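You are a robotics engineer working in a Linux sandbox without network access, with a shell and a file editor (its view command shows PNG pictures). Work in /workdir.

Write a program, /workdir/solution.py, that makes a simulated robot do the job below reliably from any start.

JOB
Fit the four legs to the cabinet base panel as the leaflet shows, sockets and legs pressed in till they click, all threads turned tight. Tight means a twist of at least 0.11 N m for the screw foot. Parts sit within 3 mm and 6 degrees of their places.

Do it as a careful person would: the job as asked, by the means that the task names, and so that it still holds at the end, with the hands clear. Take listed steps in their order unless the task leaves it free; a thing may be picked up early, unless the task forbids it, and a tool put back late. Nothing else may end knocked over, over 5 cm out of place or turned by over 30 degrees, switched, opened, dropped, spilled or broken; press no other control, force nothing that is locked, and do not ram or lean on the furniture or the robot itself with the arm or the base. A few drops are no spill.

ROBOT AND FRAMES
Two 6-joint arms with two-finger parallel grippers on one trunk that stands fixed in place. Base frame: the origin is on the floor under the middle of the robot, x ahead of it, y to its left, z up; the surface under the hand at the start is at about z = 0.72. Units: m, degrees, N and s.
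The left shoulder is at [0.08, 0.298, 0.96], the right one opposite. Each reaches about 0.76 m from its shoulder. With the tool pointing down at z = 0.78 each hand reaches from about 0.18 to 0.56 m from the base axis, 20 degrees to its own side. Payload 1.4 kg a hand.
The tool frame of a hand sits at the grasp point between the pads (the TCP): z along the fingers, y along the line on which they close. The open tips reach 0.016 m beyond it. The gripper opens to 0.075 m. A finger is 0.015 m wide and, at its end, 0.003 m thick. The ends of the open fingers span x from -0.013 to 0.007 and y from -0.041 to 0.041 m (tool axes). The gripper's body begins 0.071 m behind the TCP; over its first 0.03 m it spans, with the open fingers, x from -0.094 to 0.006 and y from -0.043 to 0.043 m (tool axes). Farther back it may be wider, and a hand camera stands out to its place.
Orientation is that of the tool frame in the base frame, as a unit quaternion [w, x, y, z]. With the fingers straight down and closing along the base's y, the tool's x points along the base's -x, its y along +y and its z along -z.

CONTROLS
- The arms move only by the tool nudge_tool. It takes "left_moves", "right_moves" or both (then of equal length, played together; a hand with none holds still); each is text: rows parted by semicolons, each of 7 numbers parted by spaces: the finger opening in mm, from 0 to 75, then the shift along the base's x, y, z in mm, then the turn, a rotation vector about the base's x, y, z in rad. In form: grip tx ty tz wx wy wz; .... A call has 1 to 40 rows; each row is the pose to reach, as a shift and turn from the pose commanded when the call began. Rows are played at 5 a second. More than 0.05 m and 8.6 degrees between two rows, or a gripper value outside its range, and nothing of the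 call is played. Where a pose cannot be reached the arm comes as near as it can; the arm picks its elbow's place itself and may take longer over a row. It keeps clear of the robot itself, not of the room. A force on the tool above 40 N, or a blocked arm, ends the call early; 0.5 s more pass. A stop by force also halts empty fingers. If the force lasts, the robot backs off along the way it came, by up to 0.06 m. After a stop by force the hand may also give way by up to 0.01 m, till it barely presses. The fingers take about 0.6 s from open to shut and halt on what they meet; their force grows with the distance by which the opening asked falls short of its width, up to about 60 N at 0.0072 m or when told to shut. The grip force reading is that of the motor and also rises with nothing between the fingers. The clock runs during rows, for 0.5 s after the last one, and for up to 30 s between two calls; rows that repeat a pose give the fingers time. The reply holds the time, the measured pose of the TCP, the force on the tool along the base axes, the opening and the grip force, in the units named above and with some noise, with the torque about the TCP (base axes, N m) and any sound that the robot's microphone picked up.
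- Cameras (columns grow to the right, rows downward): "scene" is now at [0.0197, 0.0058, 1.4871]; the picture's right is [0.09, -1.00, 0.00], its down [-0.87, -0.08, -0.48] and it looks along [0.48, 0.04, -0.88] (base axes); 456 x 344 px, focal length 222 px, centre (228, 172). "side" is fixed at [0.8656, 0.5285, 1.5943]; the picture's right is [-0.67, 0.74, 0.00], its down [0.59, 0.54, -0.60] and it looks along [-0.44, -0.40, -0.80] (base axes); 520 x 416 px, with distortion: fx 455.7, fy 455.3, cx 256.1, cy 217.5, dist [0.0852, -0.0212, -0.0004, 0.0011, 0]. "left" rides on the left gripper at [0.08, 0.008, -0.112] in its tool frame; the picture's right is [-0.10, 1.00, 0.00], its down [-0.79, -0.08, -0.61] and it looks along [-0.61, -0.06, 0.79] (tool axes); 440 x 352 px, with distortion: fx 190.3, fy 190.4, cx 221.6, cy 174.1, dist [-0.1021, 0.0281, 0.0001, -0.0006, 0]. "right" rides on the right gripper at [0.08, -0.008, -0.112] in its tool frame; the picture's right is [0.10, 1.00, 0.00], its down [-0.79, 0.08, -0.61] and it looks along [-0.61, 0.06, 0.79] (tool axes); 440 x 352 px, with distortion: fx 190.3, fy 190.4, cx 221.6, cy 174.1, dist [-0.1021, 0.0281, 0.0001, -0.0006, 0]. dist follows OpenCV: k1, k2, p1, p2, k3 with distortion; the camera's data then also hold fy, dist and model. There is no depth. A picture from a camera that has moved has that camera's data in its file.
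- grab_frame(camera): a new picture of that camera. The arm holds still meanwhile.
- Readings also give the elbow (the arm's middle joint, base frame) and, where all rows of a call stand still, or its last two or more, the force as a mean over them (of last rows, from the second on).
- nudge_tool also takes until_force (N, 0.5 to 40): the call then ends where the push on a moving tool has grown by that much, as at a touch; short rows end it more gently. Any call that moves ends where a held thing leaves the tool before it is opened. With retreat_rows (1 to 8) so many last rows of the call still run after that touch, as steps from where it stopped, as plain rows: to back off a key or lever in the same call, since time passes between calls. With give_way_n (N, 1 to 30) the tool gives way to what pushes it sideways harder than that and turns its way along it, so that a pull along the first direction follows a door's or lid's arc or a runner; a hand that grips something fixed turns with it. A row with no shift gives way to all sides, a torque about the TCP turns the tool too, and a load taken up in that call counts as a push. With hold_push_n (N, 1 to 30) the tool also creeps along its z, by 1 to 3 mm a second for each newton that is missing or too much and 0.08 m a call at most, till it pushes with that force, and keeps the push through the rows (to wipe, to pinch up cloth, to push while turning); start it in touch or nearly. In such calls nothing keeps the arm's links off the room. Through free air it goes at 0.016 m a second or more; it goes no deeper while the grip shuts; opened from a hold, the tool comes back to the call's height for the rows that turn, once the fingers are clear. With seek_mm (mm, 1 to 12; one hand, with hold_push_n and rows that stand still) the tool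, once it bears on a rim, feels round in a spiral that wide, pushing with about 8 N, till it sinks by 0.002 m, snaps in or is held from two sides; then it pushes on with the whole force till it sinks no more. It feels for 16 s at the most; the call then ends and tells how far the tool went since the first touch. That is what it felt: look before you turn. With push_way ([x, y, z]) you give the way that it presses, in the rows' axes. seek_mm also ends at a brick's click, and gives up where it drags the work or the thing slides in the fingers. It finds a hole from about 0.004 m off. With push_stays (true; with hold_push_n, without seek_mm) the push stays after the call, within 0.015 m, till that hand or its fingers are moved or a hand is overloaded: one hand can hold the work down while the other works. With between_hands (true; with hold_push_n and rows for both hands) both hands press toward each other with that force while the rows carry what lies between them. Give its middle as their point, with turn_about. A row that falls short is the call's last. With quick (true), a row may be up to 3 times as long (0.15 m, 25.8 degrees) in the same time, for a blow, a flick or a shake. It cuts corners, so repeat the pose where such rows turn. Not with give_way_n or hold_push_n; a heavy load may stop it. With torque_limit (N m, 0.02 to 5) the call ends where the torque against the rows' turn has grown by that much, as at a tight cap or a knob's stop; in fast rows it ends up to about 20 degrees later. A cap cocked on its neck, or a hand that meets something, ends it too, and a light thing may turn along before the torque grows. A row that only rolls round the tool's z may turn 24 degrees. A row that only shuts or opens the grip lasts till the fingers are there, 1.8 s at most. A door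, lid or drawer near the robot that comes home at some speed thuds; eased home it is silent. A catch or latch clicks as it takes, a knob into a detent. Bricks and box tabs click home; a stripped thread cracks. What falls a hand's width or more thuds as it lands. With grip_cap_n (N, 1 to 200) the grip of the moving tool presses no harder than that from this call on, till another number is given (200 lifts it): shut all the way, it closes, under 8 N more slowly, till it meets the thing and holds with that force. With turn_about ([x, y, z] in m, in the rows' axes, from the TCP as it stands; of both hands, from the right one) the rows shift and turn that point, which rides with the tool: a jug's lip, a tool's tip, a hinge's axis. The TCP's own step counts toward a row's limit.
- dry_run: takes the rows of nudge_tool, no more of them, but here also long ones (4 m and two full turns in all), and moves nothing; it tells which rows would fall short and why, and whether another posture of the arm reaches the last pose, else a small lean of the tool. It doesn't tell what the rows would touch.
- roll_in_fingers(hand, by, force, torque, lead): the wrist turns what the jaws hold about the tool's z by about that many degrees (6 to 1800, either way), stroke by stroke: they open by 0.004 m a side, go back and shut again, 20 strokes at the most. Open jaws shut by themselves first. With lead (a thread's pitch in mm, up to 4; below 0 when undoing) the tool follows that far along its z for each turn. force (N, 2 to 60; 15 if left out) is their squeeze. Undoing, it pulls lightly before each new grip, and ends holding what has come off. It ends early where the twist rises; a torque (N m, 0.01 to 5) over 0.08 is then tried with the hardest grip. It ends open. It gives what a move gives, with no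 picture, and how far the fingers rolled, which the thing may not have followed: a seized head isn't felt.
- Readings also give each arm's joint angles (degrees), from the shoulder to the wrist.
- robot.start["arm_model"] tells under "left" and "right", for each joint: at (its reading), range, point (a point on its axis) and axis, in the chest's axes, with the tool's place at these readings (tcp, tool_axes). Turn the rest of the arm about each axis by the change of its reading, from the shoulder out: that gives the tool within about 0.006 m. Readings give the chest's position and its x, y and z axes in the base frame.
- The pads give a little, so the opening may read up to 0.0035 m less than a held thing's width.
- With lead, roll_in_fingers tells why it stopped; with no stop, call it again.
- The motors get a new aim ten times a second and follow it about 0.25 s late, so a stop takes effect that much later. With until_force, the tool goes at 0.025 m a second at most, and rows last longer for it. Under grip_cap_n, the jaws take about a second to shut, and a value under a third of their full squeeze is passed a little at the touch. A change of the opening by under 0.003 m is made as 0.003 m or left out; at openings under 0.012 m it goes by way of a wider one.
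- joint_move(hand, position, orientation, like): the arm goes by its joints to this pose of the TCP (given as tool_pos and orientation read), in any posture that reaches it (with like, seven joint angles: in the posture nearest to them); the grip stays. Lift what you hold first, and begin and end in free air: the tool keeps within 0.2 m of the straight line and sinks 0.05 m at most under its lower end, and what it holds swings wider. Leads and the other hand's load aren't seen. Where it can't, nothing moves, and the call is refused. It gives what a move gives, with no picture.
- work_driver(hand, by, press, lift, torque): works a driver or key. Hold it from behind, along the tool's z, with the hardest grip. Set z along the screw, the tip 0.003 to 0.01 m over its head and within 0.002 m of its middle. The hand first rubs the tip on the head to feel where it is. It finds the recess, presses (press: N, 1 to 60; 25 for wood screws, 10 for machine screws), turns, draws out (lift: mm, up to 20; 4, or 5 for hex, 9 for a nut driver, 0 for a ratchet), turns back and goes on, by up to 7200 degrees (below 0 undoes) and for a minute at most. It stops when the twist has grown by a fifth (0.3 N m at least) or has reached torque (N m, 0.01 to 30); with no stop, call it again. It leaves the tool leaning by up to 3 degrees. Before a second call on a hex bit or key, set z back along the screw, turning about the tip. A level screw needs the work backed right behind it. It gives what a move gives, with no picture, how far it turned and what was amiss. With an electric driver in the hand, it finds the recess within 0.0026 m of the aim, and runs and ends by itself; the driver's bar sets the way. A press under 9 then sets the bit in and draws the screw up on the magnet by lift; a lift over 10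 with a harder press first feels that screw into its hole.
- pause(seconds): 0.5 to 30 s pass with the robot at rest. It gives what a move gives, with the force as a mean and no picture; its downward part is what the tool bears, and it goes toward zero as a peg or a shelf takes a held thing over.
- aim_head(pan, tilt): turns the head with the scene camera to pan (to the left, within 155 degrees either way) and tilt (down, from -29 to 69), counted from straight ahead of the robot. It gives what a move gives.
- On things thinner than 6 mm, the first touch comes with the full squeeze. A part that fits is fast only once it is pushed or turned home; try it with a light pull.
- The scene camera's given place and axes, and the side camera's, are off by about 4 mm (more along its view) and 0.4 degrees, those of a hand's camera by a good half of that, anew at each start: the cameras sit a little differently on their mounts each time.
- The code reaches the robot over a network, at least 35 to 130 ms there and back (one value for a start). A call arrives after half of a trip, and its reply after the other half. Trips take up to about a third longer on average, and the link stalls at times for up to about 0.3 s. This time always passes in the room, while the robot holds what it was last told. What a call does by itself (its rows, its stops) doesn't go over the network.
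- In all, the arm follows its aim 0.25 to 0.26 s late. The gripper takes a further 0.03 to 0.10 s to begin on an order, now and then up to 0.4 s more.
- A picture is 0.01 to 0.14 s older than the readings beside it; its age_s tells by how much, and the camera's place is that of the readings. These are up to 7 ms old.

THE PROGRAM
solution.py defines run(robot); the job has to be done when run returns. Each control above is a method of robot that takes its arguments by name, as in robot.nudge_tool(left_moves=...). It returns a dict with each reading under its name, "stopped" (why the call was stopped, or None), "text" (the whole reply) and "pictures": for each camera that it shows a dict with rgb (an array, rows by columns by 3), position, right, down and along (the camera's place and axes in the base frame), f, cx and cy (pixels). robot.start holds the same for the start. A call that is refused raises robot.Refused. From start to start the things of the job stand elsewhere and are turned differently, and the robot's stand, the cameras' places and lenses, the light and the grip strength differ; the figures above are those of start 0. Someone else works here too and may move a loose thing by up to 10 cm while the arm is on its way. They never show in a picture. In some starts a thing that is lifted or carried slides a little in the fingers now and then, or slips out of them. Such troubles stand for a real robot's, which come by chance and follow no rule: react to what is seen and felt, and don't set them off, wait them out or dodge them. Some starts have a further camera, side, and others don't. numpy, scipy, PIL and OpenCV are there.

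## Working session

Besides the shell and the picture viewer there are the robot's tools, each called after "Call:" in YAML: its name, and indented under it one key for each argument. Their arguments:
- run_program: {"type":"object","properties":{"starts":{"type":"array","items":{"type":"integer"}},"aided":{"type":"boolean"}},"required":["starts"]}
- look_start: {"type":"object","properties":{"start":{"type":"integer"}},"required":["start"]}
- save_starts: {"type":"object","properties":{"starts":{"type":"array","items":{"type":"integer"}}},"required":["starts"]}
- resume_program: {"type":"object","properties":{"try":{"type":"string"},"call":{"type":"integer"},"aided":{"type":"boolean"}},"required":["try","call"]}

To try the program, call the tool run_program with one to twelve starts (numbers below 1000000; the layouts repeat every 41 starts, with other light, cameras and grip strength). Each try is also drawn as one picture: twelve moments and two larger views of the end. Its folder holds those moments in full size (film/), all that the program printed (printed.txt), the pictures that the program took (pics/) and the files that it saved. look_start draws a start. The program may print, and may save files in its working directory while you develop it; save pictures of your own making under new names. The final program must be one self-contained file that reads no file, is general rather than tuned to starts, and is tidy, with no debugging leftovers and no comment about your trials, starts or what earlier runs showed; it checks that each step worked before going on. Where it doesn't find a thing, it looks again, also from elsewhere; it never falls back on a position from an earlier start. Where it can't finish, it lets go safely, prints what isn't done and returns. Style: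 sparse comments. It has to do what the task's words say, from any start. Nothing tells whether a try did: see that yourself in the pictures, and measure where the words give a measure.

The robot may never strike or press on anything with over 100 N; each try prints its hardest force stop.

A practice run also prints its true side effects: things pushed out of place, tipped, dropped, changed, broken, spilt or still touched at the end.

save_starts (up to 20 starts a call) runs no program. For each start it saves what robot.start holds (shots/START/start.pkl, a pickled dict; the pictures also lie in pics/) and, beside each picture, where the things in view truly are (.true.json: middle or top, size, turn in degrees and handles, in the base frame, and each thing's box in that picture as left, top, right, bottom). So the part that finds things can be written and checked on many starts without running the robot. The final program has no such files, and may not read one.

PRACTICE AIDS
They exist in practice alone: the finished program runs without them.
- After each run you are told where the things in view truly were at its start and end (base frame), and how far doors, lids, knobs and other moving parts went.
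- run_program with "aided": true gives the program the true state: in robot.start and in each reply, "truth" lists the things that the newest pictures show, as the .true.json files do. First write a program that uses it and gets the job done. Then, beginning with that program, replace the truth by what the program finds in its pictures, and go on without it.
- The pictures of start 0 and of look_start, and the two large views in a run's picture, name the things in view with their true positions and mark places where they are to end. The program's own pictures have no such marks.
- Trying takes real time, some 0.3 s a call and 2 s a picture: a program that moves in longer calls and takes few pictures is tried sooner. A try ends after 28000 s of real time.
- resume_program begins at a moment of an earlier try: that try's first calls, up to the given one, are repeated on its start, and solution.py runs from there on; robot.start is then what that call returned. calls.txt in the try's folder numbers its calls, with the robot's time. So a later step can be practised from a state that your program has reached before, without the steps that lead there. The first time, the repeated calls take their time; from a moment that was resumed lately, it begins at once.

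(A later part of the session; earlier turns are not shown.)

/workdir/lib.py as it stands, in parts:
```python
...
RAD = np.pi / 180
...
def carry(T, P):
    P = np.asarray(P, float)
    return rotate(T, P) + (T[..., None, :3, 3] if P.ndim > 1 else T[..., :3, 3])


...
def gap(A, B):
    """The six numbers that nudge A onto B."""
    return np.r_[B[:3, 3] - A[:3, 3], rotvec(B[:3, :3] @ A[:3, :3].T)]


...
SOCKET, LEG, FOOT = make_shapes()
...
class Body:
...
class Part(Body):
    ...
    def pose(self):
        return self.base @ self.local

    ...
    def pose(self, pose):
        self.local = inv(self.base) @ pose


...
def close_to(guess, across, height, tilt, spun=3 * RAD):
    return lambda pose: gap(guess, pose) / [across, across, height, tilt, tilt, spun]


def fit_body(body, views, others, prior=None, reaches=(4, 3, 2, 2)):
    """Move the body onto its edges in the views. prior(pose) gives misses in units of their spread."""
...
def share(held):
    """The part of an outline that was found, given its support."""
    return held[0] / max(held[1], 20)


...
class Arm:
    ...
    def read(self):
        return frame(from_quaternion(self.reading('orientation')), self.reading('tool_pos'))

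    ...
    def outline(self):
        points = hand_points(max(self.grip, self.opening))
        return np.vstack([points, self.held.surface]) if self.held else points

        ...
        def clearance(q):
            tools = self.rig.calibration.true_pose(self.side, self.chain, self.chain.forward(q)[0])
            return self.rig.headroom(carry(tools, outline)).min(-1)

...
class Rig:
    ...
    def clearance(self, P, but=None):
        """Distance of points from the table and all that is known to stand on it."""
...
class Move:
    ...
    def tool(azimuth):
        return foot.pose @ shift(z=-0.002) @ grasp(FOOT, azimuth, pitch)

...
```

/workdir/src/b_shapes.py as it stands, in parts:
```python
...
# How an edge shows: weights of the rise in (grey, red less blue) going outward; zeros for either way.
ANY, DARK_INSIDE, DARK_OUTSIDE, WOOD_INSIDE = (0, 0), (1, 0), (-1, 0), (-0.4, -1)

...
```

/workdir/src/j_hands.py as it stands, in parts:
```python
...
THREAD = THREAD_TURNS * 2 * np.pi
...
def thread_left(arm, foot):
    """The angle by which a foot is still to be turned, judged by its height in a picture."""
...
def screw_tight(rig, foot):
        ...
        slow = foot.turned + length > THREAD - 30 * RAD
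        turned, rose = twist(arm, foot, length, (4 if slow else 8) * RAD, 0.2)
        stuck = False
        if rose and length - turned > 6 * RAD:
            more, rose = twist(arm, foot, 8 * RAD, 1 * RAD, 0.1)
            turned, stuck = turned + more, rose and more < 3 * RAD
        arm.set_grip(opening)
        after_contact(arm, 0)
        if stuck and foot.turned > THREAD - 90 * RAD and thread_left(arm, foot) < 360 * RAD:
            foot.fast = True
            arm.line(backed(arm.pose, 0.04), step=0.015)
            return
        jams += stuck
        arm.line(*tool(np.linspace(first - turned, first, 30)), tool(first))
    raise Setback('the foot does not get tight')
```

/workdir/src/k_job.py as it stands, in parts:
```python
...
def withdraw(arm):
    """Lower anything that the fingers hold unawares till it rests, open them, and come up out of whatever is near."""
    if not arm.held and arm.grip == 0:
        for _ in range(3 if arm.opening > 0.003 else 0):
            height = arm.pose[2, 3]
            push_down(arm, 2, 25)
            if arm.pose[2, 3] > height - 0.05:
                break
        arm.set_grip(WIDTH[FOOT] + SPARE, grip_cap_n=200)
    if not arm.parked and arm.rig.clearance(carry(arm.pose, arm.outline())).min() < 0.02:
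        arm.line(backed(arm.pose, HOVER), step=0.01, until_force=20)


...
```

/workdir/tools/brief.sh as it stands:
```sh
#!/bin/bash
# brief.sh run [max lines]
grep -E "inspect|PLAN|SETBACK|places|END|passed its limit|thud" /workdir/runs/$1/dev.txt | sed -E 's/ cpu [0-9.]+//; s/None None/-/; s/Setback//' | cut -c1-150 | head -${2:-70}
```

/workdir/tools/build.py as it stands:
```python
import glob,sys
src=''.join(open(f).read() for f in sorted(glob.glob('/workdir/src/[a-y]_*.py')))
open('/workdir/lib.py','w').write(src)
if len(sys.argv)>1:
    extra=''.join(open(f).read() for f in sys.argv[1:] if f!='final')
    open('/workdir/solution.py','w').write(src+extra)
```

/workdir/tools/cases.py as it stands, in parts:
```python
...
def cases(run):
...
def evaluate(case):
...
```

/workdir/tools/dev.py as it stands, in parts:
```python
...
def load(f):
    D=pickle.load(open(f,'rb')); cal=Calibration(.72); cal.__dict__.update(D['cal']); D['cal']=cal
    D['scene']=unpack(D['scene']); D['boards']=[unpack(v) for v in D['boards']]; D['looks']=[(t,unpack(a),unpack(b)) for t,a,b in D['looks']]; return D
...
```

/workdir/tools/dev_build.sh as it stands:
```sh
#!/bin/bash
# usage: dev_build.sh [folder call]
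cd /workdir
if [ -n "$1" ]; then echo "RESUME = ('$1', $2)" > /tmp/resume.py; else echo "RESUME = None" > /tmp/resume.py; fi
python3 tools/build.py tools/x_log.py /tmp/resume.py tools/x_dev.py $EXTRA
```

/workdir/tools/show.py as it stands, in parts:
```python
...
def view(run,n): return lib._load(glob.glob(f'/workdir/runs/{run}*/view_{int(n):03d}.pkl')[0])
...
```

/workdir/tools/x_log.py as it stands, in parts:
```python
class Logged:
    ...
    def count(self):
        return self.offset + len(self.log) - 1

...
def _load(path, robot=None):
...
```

```bash
cd /workdir; python3 - <<'E'
def sub(f,a,b,n=1):
    s=open(f).read(); assert s.count(a)>=1,(f,a); open(f,'w').write(s.replace(a,b,n))
sub('src/k_job.py','arm.rig.clearance(carry(arm.pose, arm.outline())).min() < 0.02','arm.pose[2, 3] < arm.rig.calibration.table + 0.16')
E
python3 tools/build.py; cd tools; cat > t43.py <<'E'
from cases import *
R=[]
for f in sorted(glob.glob('/workdir/runs/020*/view_*.pkl')):
    label,v,bodies=lib._load(f)
    if label in('confirm','in hand') and bodies[0].shape is not LEG:
        b=bodies[0]; out=[]
        if label=='in hand': v.held=[]
        for k in (0,.5,1):
            b.shape.outline=(1,k); c=Body(b.shape,b.pose)
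            h=fit_body(c,[v],[],close_to(b.pose,.001,.001,.1*RAD),(4,3,2,2)); out+=[share(h),np.linalg.norm(gap(b.pose,c.pose)[:3])*1000]
        R.append((label,b.shape.name,out,f[-25:]))
for key in sorted({r[:2] for r in R}):
    A=np.array([r[2] for r in R if r[:2]==key]); print(key,len(A),'min',A.min(0)[::2],'p10',np.percentile(A,10,0)[::2],'med',np.median(A,0),'p95 move',np.percentile(A,95,0)[1::2])
for r in sorted(R,key=lambda r:r[2][0])[:8]: print(r[0],r[1],np.round(r[2],2),r[3])
E
OMP_NUM_THREADS=1 python3 t43.py
```

```text
('confirm', 'foot') 67 min [0.36 0.36 0.36] p10 [0.54 0.55 0.57] med [0.77 0.12 0.78 0.12 0.79 0.12] p95 move [0.36 0.36 0.36]
('confirm', 'socket') 85 min [0.06 0.06 0.07] p10 [0.68 0.68 0.68] med [0.81 0.21 0.81 0.24 0.81 0.23] p95 move [0.55 0.55 0.56]
('in hand', 'foot') 94 min [0.25 0.23 0.23] p10 [0.55 0.55 0.56] med [0.74 0.19 0.74 0.19 0.73 0.18] p95 move [0.58 0.6  0.62]
('in hand', 'socket') 137 min [0.51 0.5  0.49] p10 [0.69 0.7  0.69] med [0.78 0.35 0.78 0.35 0.78 0.36] p95 move [1.03 1.04 1.05]
confirm socket [0.06 0.88 0.06 0.83 0.07 0.86] 020_start145/view_086.pkl
in hand foot [0.25 0.55 0.23 0.51 0.23 0.46] 020_start140/view_565.pkl
in hand foot [0.26 0.6  0.27 0.67 0.31 0.74] 020_start125/view_515.pkl
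in hand foot [0.27 0.77 0.27 0.78 0.28 0.81] 020_start140/view_569.pkl
in hand foot [0.29 0.83 0.28 0.85 0.29 0.83] 020_start140/view_571.pkl
in hand foot [0.29 0.82 0.28 0.83 0.28 0.82] 020_start140/view_567.pkl
in hand foot [0.3  0.79 0.3  0.8  0.3  0.75] 020_start140/view_573.pkl
confirm foot [0.36 0.11 0.61 0.26 0.71 0.13] 020_start140/view_387.pkl
```

```bash
cd /workdir; sed -i 's/^ANY, DARK_INSIDE, DARK_OUTSIDE, WOOD_INSIDE = (0, 0), (1, 0), /ANY, DARK_INSIDE, DARK_OUTSIDE, WOOD_INSIDE = (0, 0), (1, 0.7), /' src/b_shapes.py; grep -n "^ANY" src/b_shapes.py; cat > /tmp/exp2.py <<'E'

_adv = advance
_n = [0]
def advance(rig):
    _n[0] += 1
    if _n[0] > 3:
        raise SystemExit
    return _adv(rig)
E
EXTRA=/tmp/exp2.py tools/dev_build.sh 020_start125 500
```

```text
6:ANY, DARK_INSIDE, DARK_OUTSIDE, WOOD_INSIDE = (0, 0), (1, 0.7), (-1, 0), (-0.4, -1)
```

Call:
resume_program:
  try: "runs/020_start125"
  call: 500
  aided: true

```text
start 125: the program ran to its end; ended at 1237 s after 189 calls; force stops 0; side effects: none; picture: runs/022_start125/film.png
truly, at the start (base frame, m): cabinet base panel middle [0.423, -0.08, 0.729], turned 180.0 degrees; leg socket middle [0.347, 0.266, 0.739], turned -43.0 degrees; leg socket middle [0.539, 0.15, 0.743], turned -172.0 degrees; leg socket middle [0.493, -0.282, 0.756], turned -171.0 degrees; leg socket middle [0.356, -0.236, 0.738], turned 25.0 degrees; cabinet leg middle [0.456, 0.498, 0.736], turned -154.0 degrees; cabinet leg middle [0.507, 0.387, 0.767], turned -2.0 degrees; cabinet leg middle [0.52, -0.456, 0.767], turned -171.0 degrees; cabinet leg middle [0.441, -0.468, 0.767], turned -171.0 degrees; screw foot middle [0.425, 0.301, 0.744], turned -2.0 degrees; screw foot middle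 [0.505, 0.299, 0.744], turned -2.0 degrees; screw foot middle [0.572, -0.358, 0.737], turned -118.0 degrees; screw foot middle [0.428, -0.381, 0.744], turned -171.0 degrees; brown parts board middle [0.467, -0.375, 0.733], turned -171.0 degrees; pine parts board middle [0.465, 0.3, 0.733], turned -2.0 degrees; blue plug middle [0.33, 0.738, 0.738], turned 180.0 degrees
truly, at the end (base frame, m): cabinet base panel middle [0.423, -0.082, 0.729], turned 180.0 degrees; leg socket middle [0.293, -0.02, 0.747], turned 180.0 degrees; leg socket middle [0.553, -0.021, 0.747], turned 180.0 degrees; leg socket middle [0.553, -0.145, 0.747], turned 180.0 degrees; leg socket middle [0.293, -0.144, 0.747], turned 180.0 degrees; cabinet leg middle [0.293, -0.02, 0.786], turned 54.0 degrees; cabinet leg middle [0.553, -0.021, 0.786], turned -51.0 degrees; cabinet leg middle [0.553, -0.145, 0.786], turned -140.0 degrees; cabinet leg middle [0.293, -0.144, 0.786], turned -1.0 degrees; screw foot middle [0.425, 0.301, 0.744], turned -2.0 degrees; screw foot middle [0.553, -0.021, 0.825], turned 0.0 degrees; screw foot middle [0.553, -0.145, 0.825], turned -86.0 degrees; screw foot middle [0.428, -0.381, 0.744], turned -171.0 degrees; cabinet leaflet middle [0.759, -0.048, 0.853], turned -89.0 degrees; brown parts board middle [0.467, -0.375, 0.733], turned -171.0 degrees; blue plug middle [0.18, 0.738, 0.738], turned -180.0 degrees
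Setback: the foot is in its seat already
Setback: the foot does not get tight
```

```bash
cd /workdir; cat runs/022_start125/dev.txt | cut -c1-200
```

```text
500 938s -- state 500 real 807
500 938s PLAN right foot[0.553, -0.14, 0.834]/0 -> 2 foot[0.553, -0.14, 0.835]/0 cost 0.89 pitch 30 tool tilts [30, 30] cpu 3.1
503 946s   confirm True 0.60/66 [-0.1  0.   0.3 -0.   0.  -0.5] TRUE[ 0.6  0.1 -0.3] tilt 0 est 0.0
512 955s   confirm True 0.59/61 [-0.4 -0.1 -0.4 -0.   0.  -0.8] TRUE[0.9 0.2 0.1] tilt 0 est 0.0
521 966s   comes free False 0:0.75/198 2:0.73/27
525 971s SETBACK Setback('the foot is in its seat already')
525 971s -- state 525 real 843
528 976s overview 0:0.85/495 1:0.98/166 2:0.93/166 missing []
528 976s -- state 528 real 847
528 976s STROKE right [ 35. 440. 125.]
531 983s   thread left 1031 0.73
545 1005s   twist 124 by 124.5 False M [-0.06  0.13  0.06] F [ 0.2 -0.5  0.8] w 46.4 panel [421.8 -79.5  -0.4] [(0.832, -40.0, 0)]
557 1028s   twist 249 by 124.7 False M [-0.01  0.11  0.04] F [-0.5 -0.8  0.4] w 46.6 panel [422.8 -79.3  -0.2] [(0.831, -165.0, 0)]
573 1056s   twist 374 by 124.9 False M [0.   0.02 0.07] F [-3.  -2.3  0.6] w 46.4 panel [422.9 -79.5  -0.3] [(0.83, 69.0, 0)]
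582 1074s   twist 499 by 124.9 False M [ 0.16 -0.11  0.06] F [-4.  -2.9  0.4] w 46.0 panel [423.2 -79.6  -0.3] [(0.829, -56.0, 0)]
598 1102s   twist 624 by 124.7 False M [0.08 0.09 0.08] F [-3.3 -3.1 -0.3] w 45.5 panel [423.3 -79.3  -0.3] [(0.828, 179.0, 0)]
613 1128s   twist 748 by 124.9 False M [0.06 0.02 0.05] F [-3.8 -1.9 -0.3] w 46.2 panel [423.  -79.1  -0.3] [(0.827, 55.0, 0)]
624 1148s   twist 873 by 124.3 False M [0.08 0.01 0.09] F [-3.6 -3.4 -0.7] w 46.4 panel [423.2 -79.2  -0.3] [(0.826, -69.0, 0)]
636 1167s   ! {'torque_limit': 0.2} stopped in row 4 (right hand): the torque grew by the amount asked; the commanded pose is now the measured one None [-4.2, -1.1, -0.5]
637 1168s   twist 894 by 21.0 True M [ 0.03 -0.03 -0.08] F [-3.  -0.2  0.5] w 46.6 panel [423.3 -79.4  -0.3] [(0.825, -88.0, 0)]
638 1170s   ! {'torque_limit': 0.1} stopped in row 4 (right hand): the torque grew by the amount asked; the commanded pose is now the measured one None [-4.3, -1.0, 0.3]
639 1171s   twist 895 by 0.7 True M [ 0.04 -0.01 -0.01] F [-1.7  0.4  0.1] w 46.6 panel [423.3 -79.4  -0.3] [(0.825, -88.0, 0)]
650 1185s   ! {'torque_limit': 0.2} stopped in row 3 (right hand): the torque grew by the amount asked; the commanded pose is now the measured one None [3.2, 0.1, 0.7]
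651 1186s   twist 896 by 1.8 True M [-0.02 -0.04 -0.12] F [3.9 0.8 0.2] w 45.5 panel [423.3 -79.2  -0.2] [(0.825, -86.0, 0)]
652 1188s   ! {'torque_limit': 0.1} stopped in row 4 (right hand): the torque grew by the amount asked; the commanded pose is now the measured one None [10.5, 0.6, -1.2]
654 1191s   twist 897 by 0.6 True M [ 0.01  0.   -0.05] F [ 2.4 -0.5  1. ] w 45.5 panel [423.3 -79.2  -0.2] [(0.825, -87.0, 0)]
665 1205s   ! {'torque_limit': 0.2} stopped in row 3 (right hand): the torque grew by the amount asked; the commanded pose is now the measured one None [-3.0, -0.4, -1.0]
667 1208s   twist 900 by 2.6 True M [-0.08  0.09 -0.03] F [ 3.8  0.6 -1.2] w 45.8 panel [423.1 -79.2  -0.1] [(0.825, -85.0, 0)]
668 1209s   ! {'torque_limit': 0.1} stopped in row 3 (right hand): the torque grew by the amount asked; the commanded pose is now the measured one None [1.6, 0.5, -0.6]
669 1210s   twist 900 by 0.6 True M [ 0.04  0.03 -0.02] F [-3.7 -0.3  0.2] w 45.8 panel [423.1 -79.2  -0.1] [(0.825, -86.0, 0)]
680 1224s   ! {'torque_limit': 0.2} stopped in row 3 (right hand): the torque grew by the amount asked; the commanded pose is now the measured one None [1.3, -0.4, 2.1]
681 1226s   twist 903 by 3.3 True M [-0.07  0.17 -0.05] F [9.9 0.7 1.5] w 46.0 panel [423.4 -79.   -0.1] [(0.825, -86.0, 0)]
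682 1227s   ! {'torque_limit': 0.1} stopped in row 2 (right hand): the torque grew by the amount asked; the commanded pose is now the measured one None [-5.2, -0.1, -0.7]
683 1228s   twist 904 by 0.5 True M [ 0.09  0.09 -0.06] F [-2.4  0.1  0.3] w 46.0 panel [423.4 -79.   -0.1] [(0.825, -86.0, 0)]
687 1233s SETBACK Setback('the foot does not get tight')
689 1237s END real 1103
```

```bash
cd /workdir; python3 - <<'E'
def sub(f,a,b,n=1):
    s=open(f).read(); assert s.count(a)>=1,(f,a); open(f,'w').write(s.replace(a,b,n))
sub('src/j_hands.py','''        if stuck and foot.turned > THREAD - 90 * RAD and thread_left(arm, foot) < 360 * RAD:
''','''        if stuck and thread_left(arm, foot) < (360 if foot.turned > THREAD - 90 * RAD else 120) * RAD:
''')
E
sed -n '/^def screw_tight/,$p' src/j_hands.py; cat src/k_job.py | sed -n '/^def withdraw/,$p'; tools/dev_build.sh; cd tools; /usr/bin/time -v env OMP_NUM_THREADS=1 python3 cases.py '020_start131,020_start140,020_start161' 1 x 2>&1 | grep -E "cases|WRONG|MISSED|Maximum res|Elapsed|foot"
```

```text
def screw_tight(rig, foot):
    """Turn the foot stroke by stroke till it is down and withstands a second, slow twist."""
    arm, pitch, first, length = best_stroke(rig, foot)
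    opening, jams = WIDTH[FOOT] + SPARE + 0.003, 0

    def tool(azimuth):
        return foot.pose @ shift(z=-0.002) @ grasp(FOOT, azimuth, pitch)

    arm.travel(backed(tool(first), 0.025), opening)
    seen = THREAD - thread_left(arm, foot)
    if abs(seen - foot.turned) > 240 * RAD:
        note_turn(foot, max(seen, 0))
    descend(arm, tool(first))
    while foot.turned < 1.7 * THREAD and jams < 4:
        arm.look(0)
        arm.settle(tool(first))
        arm.set_grip(0, grip_cap_n=12)
        if abs(arm.opening - WIDTH[FOOT]) > 0.005:
            arm.set_grip(opening)
            break
        slow = foot.turned + length > THREAD - 30 * RAD
        turned, rose = twist(arm, foot, length, (4 if slow else 8) * RAD, 0.2)
        stuck = False
        if rose and length - turned > 6 * RAD:
            more, rose = twist(arm, foot, 8 * RAD, 1 * RAD, 0.1)
            turned, stuck = turned + more, rose and more < 3 * RAD
        arm.set_grip(opening)
        after_contact(arm, 0)
        if stuck and thread_left(arm, foot) < (360 if foot.turned > THREAD - 90 * RAD else 120) * RAD:
            foot.fast = True
            arm.line(backed(arm.pose, 0.04), step=0.015)
            return
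        jams += stuck
        arm.line(*tool(np.linspace(first - turned, first, 30)), tool(first))
    raise Setback('the foot does not get tight')
def withdraw(arm):
    """Lower anything that the fingers hold unawares till it rests, open them, and come up out of whatever is near."""
    if not arm.held and arm.grip == 0:
        for _ in range(3 if arm.opening > 0.003 else 0):
            height = arm.pose[2, 3]
            push_down(arm, 2, 25)
            if arm.pose[2, 3] > height - 0.05:
                break
        arm.set_grip(WIDTH[FOOT] + SPARE, grip_cap_n=200)
    if not arm.parked and arm.pose[2, 3] < arm.rig.calibration.table + 0.16:
        arm.line(backed(arm.pose, HOVER), step=0.01, until_force=20)


def undone(rig):
    fitted = [part.shape for part in rig.parts if part.fast]
    return {shape: 4 - fitted.count(shape) for shape in SET_HEIGHT if fitted.count(shape) < 4}


def advance(rig):
    """Do the next thing that is due."""
    for arm in rig.arms:
        if arm.held:
            return put_aside(arm)
    if rig.unsure:
        return survey(rig)
    for part in rig.parts:
        if part.seat is not None and not part.fast:
            return screw_tight(rig, part)
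    shape = next(iter(undone(rig)))
    if not any(part.shape is shape and part.seat is None for part in rig.parts):
        raise Setback(f'no {shape.name} is to be seen')
    carry_out(plan(rig, shape))
    rig.unsure = bool(rig.missing())


def work(rig):
    setbacks, troubled = 0, False
    for step in range(100):
        try:
            if troubled:
                troubled = False
                for arm in rig.arms:
                    withdraw(arm)
            if (undone(rig) and setbacks < PATIENCE and step < 90) or any(arm.held for arm in rig.arms):
                advance(rig)
                continue
            for arm in rig.arms:
                arm.park()
            break
        except (Setback, rig.robot.Refused) as trouble:
            print('Setback:', trouble)
            setbacks, troubled, rig.unsure = setbacks + 1, True, True
            rig.muddled |= setbacks % 4 == 0
    left = ', '.join(f'{count} {shape.name}(s)' for shape, count in undone(rig).items())
    print(f'Not fitted: {left}.' if left else 'All sockets and legs have clicked and all feet are tight.')


def run(robot):
    work(Rig(robot))
```

```bash
cd /workdir/tools; cat > t44.py <<'E'
from cases import *
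out=[]
for run in sorted(glob.glob('/workdir/runs/01[89]*')+glob.glob('/workdir/runs/020*')):
    if not os.path.exists(run+'/dev.txt'): continue
    for l in open(run+'/dev.txt'):
        if 'thread left' in l:
            n=int(l.split()[0]); label,v,bodies=view(os.path.basename(run),n)
            foot=min([b for b in bodies if b.shape is FOOT],key=lambda b:np.linalg.norm(b.middle-v.tool[:3,3]))
            h=fit_body(foot,[v],[b for b in bodies if b is not foot],close_to(foot.pose,.0005,.003,.2*RAD),(3,2,2)); out.append(round(float(share(h)),2))
print(sorted(out))
E
OMP_NUM_THREADS=1 python3 t44.py; time OMP_NUM_THREADS=1 python3 cases.py '020_start140,020_start161,020_start125' 1 x 2>&1 | cut -c1-170 | tail -30; python3 - <<'E'
import resource
from cases import *
c=cases('020_start161')[0]; print(evaluate(c)); print(resource.getrusage(resource.RUSAGE_SELF).ru_maxrss/1e3,'MB')
E
```

```text
[0.51, 0.53, 0.57, 0.57, 0.59, 0.6, 0.6, 0.61, 0.65, 0.7, 0.7, 0.76, 0.77, 0.79, 0.82, 0.82, 0.83, 0.84, 0.84, 0.85, 0.86, 0.86, 0.87, 0.87, 0.88, 0.88, 0.88, 0.88, 0.88, 0.89, 0.89, 0.9, 0.9, 0.91, 0.91, 0.91]
22 cases; 4 none; 18 ok
socket least shares [0.66, 0.76, 0.76, 0.78, 0.82, 0.82, 0.84, 0.88]
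leg least shares [0.71, 0.74, 0.75, 0.78, 0.78, 0.82]
foot least shares [0.62, 0.73, 0.74, 0.89]
bead ['0.44', '1.00', '1.00', '1.00', '1.00', '1.00'] time 5.045454545454546
tart161 [15, 17] true ['socket'] ok socket [0.  0.4 0.5] ax [-0.53  0.18  0.83] sh [0.82, 0.91] 8s
187.204 MB
real	1m6.273s
user	2m1.386s
sys	0m0.849s
```

Call:
run_program:
  starts: [131,137,162,152,140,161,125,139]
  aided: true

```text
start 131: the program ran to its end; ended at 1598 s after 1037 calls; force stops 0; side effects: none; picture: runs/023_start131/film.png
truly, at the start (base frame, m): cabinet base panel middle [0.49, -0.05, 0.729], turned -90.0 degrees; leg socket middle [0.331, 0.265, 0.739], turned -30.0 degrees; leg socket middle [0.505, 0.207, 0.756], turned 0.0 degrees; leg socket middle [0.505, -0.307, 0.756], turned -180.0 degrees; leg socket middle [0.402, -0.241, 0.748], turned 15.0 degrees; cabinet leg middle [0.425, 0.383, 0.767], turned 0.0 degrees; cabinet leg middle [0.505, 0.383, 0.767], turned 0.0 degrees; cabinet leg middle [0.423, -0.57, 0.736], turned -2.0 degrees; cabinet leg middle [0.425, -0.483, 0.767], turned -180.0 degrees; screw foot middle [0.425, 0.295, 0.744], turned 0.0 degrees; screw foot middle [0.505, 0.295, 0.744], turned 0.0 degrees; screw foot middle [0.505, -0.395, 0.744], turned -180.0 degrees; screw foot middle [0.425, -0.395, 0.744], turned -180.0 degrees; pine parts board middle [0.465, 0.295, 0.733], turned 0.0 degrees; brown parts board middle [0.465, -0.395, 0.733], turned -180.0 degrees; blue plug middle [0.33, 0.738, 0.738], turned 180.0 degrees
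truly, at the end (base frame, m): cabinet base panel middle [0.489, -0.051, 0.729], turned -91.0 degrees; leg socket middle [0.553, 0.078, 0.747], turned 89.0 degrees; leg socket middle [0.429, 0.079, 0.747], turned 89.0 degrees; leg socket middle [0.55, -0.182, 0.747], turned -92.0 degrees; leg socket middle [0.426, -0.181, 0.747], turned -91.0 degrees; cabinet leg middle [0.429, 0.079, 0.786], turned 90.0 degrees; cabinet leg middle [0.553, 0.078, 0.786], turned -23.0 degrees; cabinet leg middle [0.55, -0.182, 0.786], turned -120.0 degrees; cabinet leg middle [0.426, -0.181, 0.786], turned 89.0 degrees; screw foot middle [0.429, 0.079, 0.825], turned 119.0 degrees; screw foot middle [0.553, 0.078, 0.825], turned -21.0 degrees; screw foot middle [0.55, -0.182, 0.825], turned 50.0 degrees; screw foot middle [0.426, -0.181, 0.825], turned -150.0 degrees; blue plug middle [0.33, 0.738, 0.738], turned 180.0 degrees
All sockets and legs have clicked and all feet are tight.

start 137: the program ran to its end; ended at 1845 s after 1209 calls; force stops 0; side effects: none; picture: runs/023_start137/film.png
truly, at the start (base frame, m): cabinet base panel middle [0.546, -0.107, 0.729], turned -92.0 degrees; leg socket middle [0.389, 0.143, 0.739], turned -165.0 degrees; leg socket middle [0.547, 0.163, 0.756], turned -4.0 degrees; leg socket middle [0.555, -0.357, 0.756], turned -180.0 degrees; leg socket middle [0.412, -0.206, 0.738], turned 84.0 degrees; cabinet leg middle [0.48, 0.345, 0.767], turned -4.0 degrees; cabinet leg middle [0.56, 0.339, 0.767], turned -4.0 degrees; cabinet leg middle [0.555, -0.533, 0.767], turned -180.0 degrees; cabinet leg middle [0.338, -0.59, 0.736], turned -31.0 degrees; screw foot middle [0.474, 0.257, 0.744], turned -4.0 degrees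; screw foot middle [0.554, 0.251, 0.744], turned -4.0 degrees; screw foot middle [0.555, -0.445, 0.744], turned 180.0 degrees; screw foot middle [0.475, -0.445, 0.744], turned 180.0 degrees; blue plug middle [0.23, 0.688, 0.738], turned -180.0 degrees; blue plug middle [0.38, 0.688, 0.738], turned 180.0 degrees; green plug middle [0.42, 0.688, 0.738], turned -180.0 degrees
truly, at the end (base frame, m): cabinet base panel middle [0.55, -0.111, 0.729], turned -91.0 degrees; leg socket middle [0.492, 0.02, 0.747], turned -91.0 degrees; leg socket middle [0.616, 0.017, 0.747], turned -91.0 degrees; leg socket middle [0.609, -0.243, 0.747], turned -91.0 degrees; leg socket middle [0.485, -0.24, 0.747], turned 88.0 degrees; cabinet leg middle [0.492, 0.02, 0.786], turned 29.0 degrees; cabinet leg middle [0.616, 0.017, 0.786], turned -51.0 degrees; cabinet leg middle [0.609, -0.243, 0.786], turned -142.0 degrees; cabinet leg middle [0.485, -0.24, 0.786], turned 139.0 degrees; screw foot middle [0.492, 0.02, 0.825], turned -62.0 degrees; screw foot middle [0.616, 0.017, 0.825], turned 39.0 degrees; screw foot middle [0.609, -0.243, 0.825], turned 169.0 degrees; screw foot middle [0.485, -0.24, 0.825], turned 39.0 degrees; blue plug middle [0.23, 0.688, 0.738], turned -180.0 degrees; blue lead middle [0.305, 0.793, 0.735]
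All sockets and legs have clicked and all feet are tight.

start 162: the program ran to its end; ended at 1866 s after 1235 calls; force stops 0; side effects: none; picture: runs/023_start162/film.png
truly, at the start (base frame, m): cabinet base panel middle [0.54, -0.1, 0.729], turned -90.0 degrees; leg socket middle [0.382, 0.188, 0.739], turned 141.0 degrees; leg socket middle [0.589, 0.108, 0.754], turned 34.0 degrees; leg socket middle [0.555, -0.357, 0.756], turned 180.0 degrees; leg socket middle [0.419, -0.297, 0.743], turned -131.0 degrees; cabinet leg middle [0.475, 0.333, 0.767], turned 0.0 degrees; cabinet leg middle [0.663, 0.356, 0.736], turned -81.0 degrees; cabinet leg middle [0.555, -0.533, 0.767], turned 180.0 degrees; cabinet leg middle [0.475, -0.533, 0.767], turned 180.0 degrees; screw foot middle [0.475, 0.245, 0.744], turned 0.0 degrees; screw foot middle [0.555, 0.245, 0.744], turned 0.0 degrees; screw foot middle [0.555, -0.445, 0.744], turned 180.0 degrees; screw foot middle [0.475, -0.445, 0.744], turned 180.0 degrees; blue plug middle [0.23, 0.688, 0.738], turned -180.0 degrees; blue plug middle [0.38, 0.688, 0.738], turned 180.0 degrees; brown parts board middle [0.515, -0.445, 0.733], turned 180.0 degrees
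truly, at the end (base frame, m): cabinet base panel middle [0.542, -0.102, 0.729], turned -91.0 degrees; leg socket middle [0.481, 0.029, 0.747], turned -90.0 degrees; leg socket middle [0.605, 0.028, 0.747], turned 89.0 degrees; leg socket middle [0.603, -0.232, 0.747], turned -90.0 degrees; leg socket middle [0.479, -0.231, 0.747], turned 89.0 degrees; cabinet leg middle [0.481, 0.029, 0.786], turned 0.0 degrees; cabinet leg middle [0.605, 0.028, 0.786], turned 91.0 degrees; cabinet leg middle [0.603, -0.232, 0.786], turned -150.0 degrees; cabinet leg middle [0.479, -0.231, 0.786], turned 130.0 degrees; screw foot middle [0.481, 0.029, 0.825], turned 130.0 degrees; screw foot middle [0.605, 0.028, 0.825], turned 13.0 degrees; screw foot middle [0.603, -0.232, 0.825], turned 160.0 degrees; screw foot middle [0.479, -0.231, 0.825], turned 160.0 degrees; blue plug middle [0.23, 0.688, 0.738], turned -180.0 degrees; blue lead middle [0.305, 0.793, 0.735]
Setback: no leg can be brought to its place
Setback: no leg can be brought to its place
All sockets and legs have clicked and all feet are tight.

start 152: the program ran to its end; ended at 2080 s after 1293 calls; force stops 0; side effects: none; picture: runs/023_start152/film.png
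truly, at the start (base frame, m): cabinet base panel middle [0.54, -0.1, 0.729], turned -90.0 degrees; leg socket middle [0.425, 0.103, 0.743], turned -31.0 degrees; leg socket middle [0.555, 0.157, 0.756], turned 0.0 degrees; leg socket middle [0.555, -0.357, 0.756], turned -180.0 degrees; leg socket middle [0.455, -0.284, 0.746], turned 83.0 degrees; cabinet leg middle [0.475, 0.333, 0.767], turned 0.0 degrees; cabinet leg middle [0.555, 0.333, 0.767], turned 0.0 degrees; cabinet leg middle [0.468, -0.639, 0.736], turned 0.0 degrees; cabinet leg middle [0.475, -0.533, 0.767], turned -180.0 degrees; screw foot middle [0.475, 0.245, 0.744], turned 0.0 degrees; screw foot middle [0.555, 0.245, 0.744], turned 0.0 degrees; screw foot middle [0.378, -0.556, 0.737], turned -98.0 degrees; screw foot middle [0.475, -0.445, 0.744], turned -180.0 degrees; pine parts board middle [0.515, 0.245, 0.733], turned 0.0 degrees; brown parts board middle [0.515, -0.445, 0.733], turned -180.0 degrees
truly, at the end (base frame, m): cabinet base panel middle [0.557, -0.142, 0.729], turned -91.0 degrees; leg socket middle [0.621, -0.013, 0.747], turned 89.0 degrees; leg socket middle [0.497, -0.011, 0.747], turned -90.0 degrees; leg socket middle [0.617, -0.273, 0.747], turned -91.0 degrees; leg socket middle [0.493, -0.271, 0.747], turned -91.0 degrees; cabinet leg middle [0.497, -0.011, 0.786], turned 119.0 degrees; cabinet leg middle [0.621, -0.013, 0.786], turned -21.0 degrees; cabinet leg middle [0.617, -0.273, 0.786], turned 171.0 degrees; cabinet leg middle [0.493, -0.271, 0.786], turned 89.0 degrees; screw foot middle [0.497, -0.011, 0.825], turned -141.0 degrees; screw foot middle [0.621, -0.013, 0.825], turned 17.0 degrees; screw foot middle [0.617, -0.273, 0.825], turned -101.0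 degrees; screw foot middle [0.493, -0.271, 0.825], turned 60.0 degrees
Setback: the leg is not where it was seen
All sockets and legs have clicked and all feet are tight.

start 140: the program ran to its end; ended at 1798 s after 1147 calls; force stops 0; side effects: none; picture: runs/023_start140/film.png
truly, at the start (base frame, m): cabinet base panel middle [0.54, -0.1, 0.729], turned -90.0 degrees; leg socket middle [0.386, 0.169, 0.739], turned -169.0 degrees; leg socket middle [0.555, 0.157, 0.756], turned 0.0 degrees; leg socket middle [0.582, -0.348, 0.756], turned -175.0 degrees; leg socket middle [0.394, -0.317, 0.739], turned 136.0 degrees; cabinet leg middle [0.368, 0.387, 0.736], turned 72.0 degrees; cabinet leg middle [0.555, 0.333, 0.767], turned 0.0 degrees; cabinet leg middle [0.596, -0.523, 0.767], turned -175.0 degrees; cabinet leg middle [0.516, -0.53, 0.767], turned -175.0 degrees; screw foot middle [0.475, 0.245, 0.744], turned 0.0 degrees; screw foot middle [0.555, 0.245, 0.744], turned 0.0 degrees; screw foot middle [0.589, -0.436, 0.744], turned -175.0 degrees; screw foot middle [0.509, -0.442, 0.744], turned -175.0 degrees; blue plug middle [0.23, 0.688, 0.738], turned -180.0 degrees; blue plug middle [0.38, 0.688, 0.738], turned 180.0 degrees; brown parts board middle [0.549, -0.439, 0.733], turned -175.0 degrees
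truly, at the end (base frame, m): cabinet base panel middle [0.543, -0.101, 0.729], turned -90.0 degrees; leg socket middle [0.48, 0.029, 0.747], turned 90.0 degrees; leg socket middle [0.604, 0.03, 0.747], turned -91.0 degrees; leg socket middle [0.605, -0.23, 0.747], turned -90.0 degrees; leg socket middle [0.481, -0.231, 0.747], turned 90.0 degrees; cabinet leg middle [0.604, 0.03, 0.786], turned 108.0 degrees; cabinet leg middle [0.48, 0.029, 0.786], turned -60.0 degrees; cabinet leg middle [0.605, -0.23, 0.786], turned -160.0 degrees; cabinet leg middle [0.481, -0.231, 0.786], turned -159.0 degrees; screw foot middle [0.48, 0.029, 0.825], turned 143.0 degrees; screw foot middle [0.604, 0.03, 0.825], turned 21.0 degrees; screw foot middle [0.605, -0.23, 0.825], turned -150.0 degrees; screw foot middle [0.481, -0.231, 0.825], turned -119.0 degrees; blue plug middle [0.23, 0.688, 0.738], turned -180.0 degrees; blue plug middle [0.38, 0.688, 0.738], turned 180.0 degrees; blue lead middle [0.305, 0.793, 0.735]
All sockets and legs have clicked and all feet are tight.

start 161: the program ran to its end; ended at 1685 s after 1032 calls; force stops 0; side effects: none; picture: runs/023_start161/film.png
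truly, at the start (base frame, m): cabinet base panel middle [0.49, -0.05, 0.729], turned -90.0 degrees; leg socket middle [0.431, 0.15, 0.746], turned 0.0 degrees; leg socket middle [0.565, 0.16, 0.742], turned -119.0 degrees; leg socket middle [0.505, -0.307, 0.756], turned -180.0 degrees; leg socket middle [0.368, -0.258, 0.745], turned 5.0 degrees; cabinet leg middle [0.425, 0.383, 0.767], turned 0.0 degrees; cabinet leg middle [0.505, 0.383, 0.767], turned 0.0 degrees; cabinet leg middle [0.551, -0.541, 0.736], turned -72.0 degrees; cabinet leg middle [0.425, -0.483, 0.767], turned -180.0 degrees; screw foot middle [0.425, 0.295, 0.744], turned 0.0 degrees; screw foot middle [0.509, 0.451, 0.737], turned 70.0 degrees; screw foot middle [0.505, -0.395, 0.744], turned -180.0 degrees; screw foot middle [0.425, -0.395, 0.744], turned -180.0 degrees; brown parts board middle [0.465, -0.395, 0.733], turned -180.0 degrees; pine parts board middle [0.465, 0.295, 0.733], turned 0.0 degrees; blue plug middle [0.33, 0.738, 0.738], turned 180.0 degrees
truly, at the end (base frame, m): cabinet base panel middle [0.492, -0.053, 0.729], turned -91.0 degrees; leg socket middle [0.556, 0.076, 0.747], turned 89.0 degrees; leg socket middle [0.432, 0.077, 0.747], turned -90.0 degrees; leg socket middle [0.553, -0.184, 0.747], turned -90.0 degrees; leg socket middle [0.429, -0.183, 0.747], turned 90.0 degrees; cabinet leg middle [0.432, 0.077, 0.786], turned 90.0 degrees; cabinet leg middle [0.556, 0.076, 0.786], turned -81.0 degrees; cabinet leg middle [0.429, -0.183, 0.786], turned 91.0 degrees; cabinet leg middle [0.553, -0.184, 0.786], turned 60.0 degrees; screw foot middle [0.432, 0.077, 0.825], turned -90.0 degrees; screw foot middle [0.556, 0.076, 0.825], turned -51.0 degrees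; screw foot middle [0.553, -0.184, 0.825], turned 50.0 degrees; screw foot middle [0.429, -0.183, 0.825], turned -111.0 degrees; blue plug middle [0.33, 0.738, 0.738], turned 180.0 degrees
All sockets and legs have clicked and all feet are tight.

start 125: the program ran to its end; ended at 1828 s after 1197 calls; force stops 0; side effects: none; picture: runs/023_start125/film.png
truly, at the start (base frame, m): cabinet base panel middle [0.423, -0.08, 0.729], turned 180.0 degrees; leg socket middle [0.347, 0.266, 0.739], turned -43.0 degrees; leg socket middle [0.539, 0.15, 0.743], turned -172.0 degrees; leg socket middle [0.493, -0.282, 0.756], turned -171.0 degrees; leg socket middle [0.356, -0.236, 0.738], turned 25.0 degrees; cabinet leg middle [0.456, 0.498, 0.736], turned -154.0 degrees; cabinet leg middle [0.507, 0.387, 0.767], turned -2.0 degrees; cabinet leg middle [0.52, -0.456, 0.767], turned -171.0 degrees; cabinet leg middle [0.441, -0.468, 0.767], turned -171.0 degrees; screw foot middle [0.425, 0.301, 0.744], turned -2.0 degrees; screw foot middle [0.505, 0.299, 0.744], turned -2.0 degrees; screw foot middle [0.572, -0.358, 0.737], turned -118.0 degrees; screw foot middle [0.428, -0.381, 0.744], turned -171.0 degrees; brown parts board middle [0.467, -0.375, 0.733], turned -171.0 degrees; pine parts board middle [0.465, 0.3, 0.733], turned -2.0 degrees; blue plug middle [0.33, 0.738, 0.738], turned 180.0 degrees
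truly, at the end (base frame, m): cabinet base panel middle [0.424, -0.079, 0.729], turned 179.0 degrees; leg socket middle [0.295, -0.015, 0.747], turned 179.0 degrees; leg socket middle [0.555, -0.018, 0.747], turned 180.0 degrees; leg socket middle [0.554, -0.142, 0.747], turned 179.0 degrees; leg socket middle [0.294, -0.139, 0.747], turned 180.0 degrees; cabinet leg middle [0.295, -0.015, 0.786], turned 14.0 degrees; cabinet leg middle [0.555, -0.018, 0.786], turned -91.0 degrees; cabinet leg middle [0.554, -0.142, 0.786], turned -131.0 degrees; cabinet leg middle [0.294, -0.139, 0.786], turned -1.0 degrees; screw foot middle [0.295, -0.015, 0.825], turned 84.0 degrees; screw foot middle [0.555, -0.018, 0.825], turned 11.0 degrees; screw foot middle [0.554, -0.142, 0.825], turned -139.0 degrees; screw foot middle [0.294, -0.139, 0.825], turned -50.0 degrees; blue plug middle [0.33, 0.738, 0.738], turned 180.0 degrees
Setback: the leg is not where it was seen
All sockets and legs have clicked and all feet are tight.

start 139: the program ran to its end; ended at 1740 s after 1093 calls; force stops 0; side effects: none; picture: runs/023_start139/film.png
truly, at the start (base frame, m): cabinet base panel middle [0.54, 0.05, 0.729], turned -90.0 degrees; leg socket middle [0.4, 0.364, 0.739], turned 167.0 degrees; leg socket middle [0.559, 0.249, 0.753], turned 146.0 degrees; leg socket middle [0.621, -0.172, 0.743], turned 59.0 degrees; leg socket middle [0.44, -0.141, 0.743], turned -177.0 degrees; cabinet leg middle [0.475, 0.483, 0.767], turned 0.0 degrees; cabinet leg middle [0.555, 0.483, 0.767], turned 0.0 degrees; cabinet leg middle [0.538, -0.446, 0.763], turned -165.0 degrees; cabinet leg middle [0.475, -0.383, 0.767], turned -180.0 degrees; screw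 foot middle [0.475, 0.395, 0.744], turned 0.0 degrees; screw foot middle [0.555, 0.395, 0.744], turned 0.0 degrees; screw foot middle [0.623, -0.257, 0.737], turned -80.0 degrees; screw foot middle [0.475, -0.295, 0.744], turned -180.0 degrees; brown parts board middle [0.515, -0.295, 0.733], turned -180.0 degrees; pine parts board middle [0.515, 0.395, 0.733], turned 0.0 degrees; blue plug middle [0.23, 0.838, 0.738], turned -180.0 degrees
truly, at the end (base frame, m): cabinet base panel middle [0.542, 0.055, 0.729], turned -89.0 degrees; leg socket middle [0.479, 0.185, 0.747], turned 91.0 degrees; leg socket middle [0.603, 0.186, 0.747], turned -89.0 degrees; leg socket middle [0.481, -0.075, 0.747], turned 91.0 degrees; leg socket middle [0.605, -0.074, 0.747], turned -89.0 degrees; cabinet leg middle [0.479, 0.185, 0.786], turned 141.0 degrees; cabinet leg middle [0.603, 0.186, 0.786], turned -69.0 degrees; cabinet leg middle [0.605, -0.074, 0.786], turned -115.0 degrees; cabinet leg middle [0.481, -0.075, 0.786], turned 170.0 degrees; screw foot middle [0.479, 0.185, 0.825], turned -49.0 degrees; screw foot middle [0.603, 0.186, 0.825], turned -29.0 degrees; screw foot middle [0.605, -0.074, 0.825], turned -53.0 degrees; screw foot middle [0.481, -0.075, 0.825], turned 31.0 degrees
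All sockets and legs have clicked and all feet are tight.
```

```bash
cd /workdir; cp -r src bak/src_0800; cat > tools/t45.py <<'E'
import sys,pickle,numpy as np,glob
for run in sorted(glob.glob('/workdir/runs/'+sys.argv[1]+'*')):
    log=pickle.load(open(run+'/log.pkl','rb')); prev=None; out=[]
    for i,(n,k,o) in enumerate(log):
        if isinstance(o,dict):
            for t in o.get('truth',[]):
                if 'panel' in t['name']:
                    c=np.array(t['centre'][:2])
                    if prev is not None and np.linalg.norm(c-prev[1])>.0025: out.append((prev[0],i,((c-prev[1])*1000).round().tolist()))
                    prev=(i,c)
    print(run[-12:],out)
E
python3 tools/t45.py 023; tools/brief.sh 023_start162 | sed -n 8,40p; grep -c . runs/023*/dev.txt; grep -h END runs/023*/dev.txt
```

```text
023_start125 []
023_start131 []
023_start137 [(432, 433, [2.0, -2.0])]
023_start139 [(196, 197, [2.0, 2.0])]
023_start140 []
023_start152 [(835, 836, [2.0, -3.0]), (847, 848, [2.0, -8.0]), (864, 865, [1.0, -5.0]), (881, 882, [1.0, -5.0]), (901, 902, [2.0, -4.0]), (918, 919, [1.0, -8.0]), (933, 934, [4.0, -3.0]), (950, 951, [2.0, -5.0]), (968, 969, [5.0, -2.0])]
023_start161 []
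023_start162 []
98 177s PLAN right socket[0.553, -0.354, 0.756]/0 -> 0 socket[0.6, -0.229, 0.748]/0 cost 1.19 pitch 25 tool tilts [25, 25]
149 243s PLAN left socket[0.378, 0.189, 0.74]/0 -> 3 socket[0.475, 0.032, 0.748]/0 cost 0.03 pitch 0 tool tilts [0, 0]
198 306s PLAN right socket[0.416, -0.294, 0.745]/18 -> 1 socket[0.476, -0.229, 0.748]/0 cost 0.16 pitch 0 tool tilts [18, 0]
241 364s PLAN right leg[0.554, -0.53, 0.768]/0 -> 0 leg[0.6, -0.228, 0.786]/0 cost 0.90 pitch 30 tool tilts [30, 30]
284 417s PLAN left leg[0.471, 0.334, 0.768]/0 -> 3 leg[0.476, 0.031, 0.786]/0 cost 0.14 pitch -5 tool tilts [5, 5]
329 475s PLAN right leg[0.475, -0.532, 0.768]/0 -> 1 leg[0.476, -0.229, 0.786]/0 cost 0.22 pitch 15 tool tilts [15, 15]
380 538s SETBACK ('no leg can be brought to its place')
395 568s inspect [0.633, 0.347, 0.743] leg[0.659, 0.357, 0.736]/90 0.85 TRUE[-1.3  0.4  1. ] tilt 90 est 90.0
395 568s SETBACK ('no leg can be brought to its place')
411 602s inspect [0.633, 0.347, 0.743] leg[0.658, 0.357, 0.737]/90 0.85 TRUE[-0.9  0.6  0.1] tilt 90 est 90.0
411 602s PLAN left leg[0.658, 0.357, 0.737]/90 -> None leg[0.32, 0.1, 0.737]/90 cost 15.34 pitch -90 tool tilts [20, 0]
466 692s inspect [0.32, 0.1, 0.743] leg[0.322, 0.099, 0.737]/90 0.71 TRUE[-0.7 -0.3 -0.2] tilt 90 est 90.0
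466 692s PLAN left leg[0.322, 0.099, 0.737]/90 -> 2 leg[0.599, 0.032, 0.786]/0 cost 2.13 pitch 55 tool tilts [35, 55]
511 749s PLAN left foot[0.551, 0.247, 0.745]/0 -> 2 foot[0.599, 0.032, 0.835]/0 cost 2.17 pitch 40 tool tilts [40, 40]
746 1109s PLAN right foot[0.553, -0.442, 0.745]/0 -> 0 foot[0.6, -0.231, 0.835]/0 cost 1.60 pitch 30 tool tilts [30, 30]
944 1397s PLAN left foot[0.472, 0.246, 0.745]/0 -> 3 foot[0.479, 0.031, 0.835]/0 cost 0.76 pitch -10 tool tilts [10, 10]
1097 1654s PLAN right foot[0.474, -0.443, 0.745]/0 -> 1 foot[0.477, -0.23, 0.835]/0 cost 0.55 pitch 10 tool tilts [10, 10]
1235 1866s END real 2119
runs/023_start125/dev.txt:229
runs/023_start131/dev.txt:213
runs/023_start137/dev.txt:220
runs/023_start139/dev.txt:218
runs/023_start140/dev.txt:214
runs/023_start152/dev.txt:237
runs/023_start161/dev.txt:209
runs/023_start162/dev.txt:226
1197 1828s END real 2070
1037 1598s END real 1878
1209 1845s END real 2139
1093 1740s END real 2013
1147 1798s END real 2034
1293 2080s END real 2370
1032 1685s END real 1944
1235 1866s END real 2119
```

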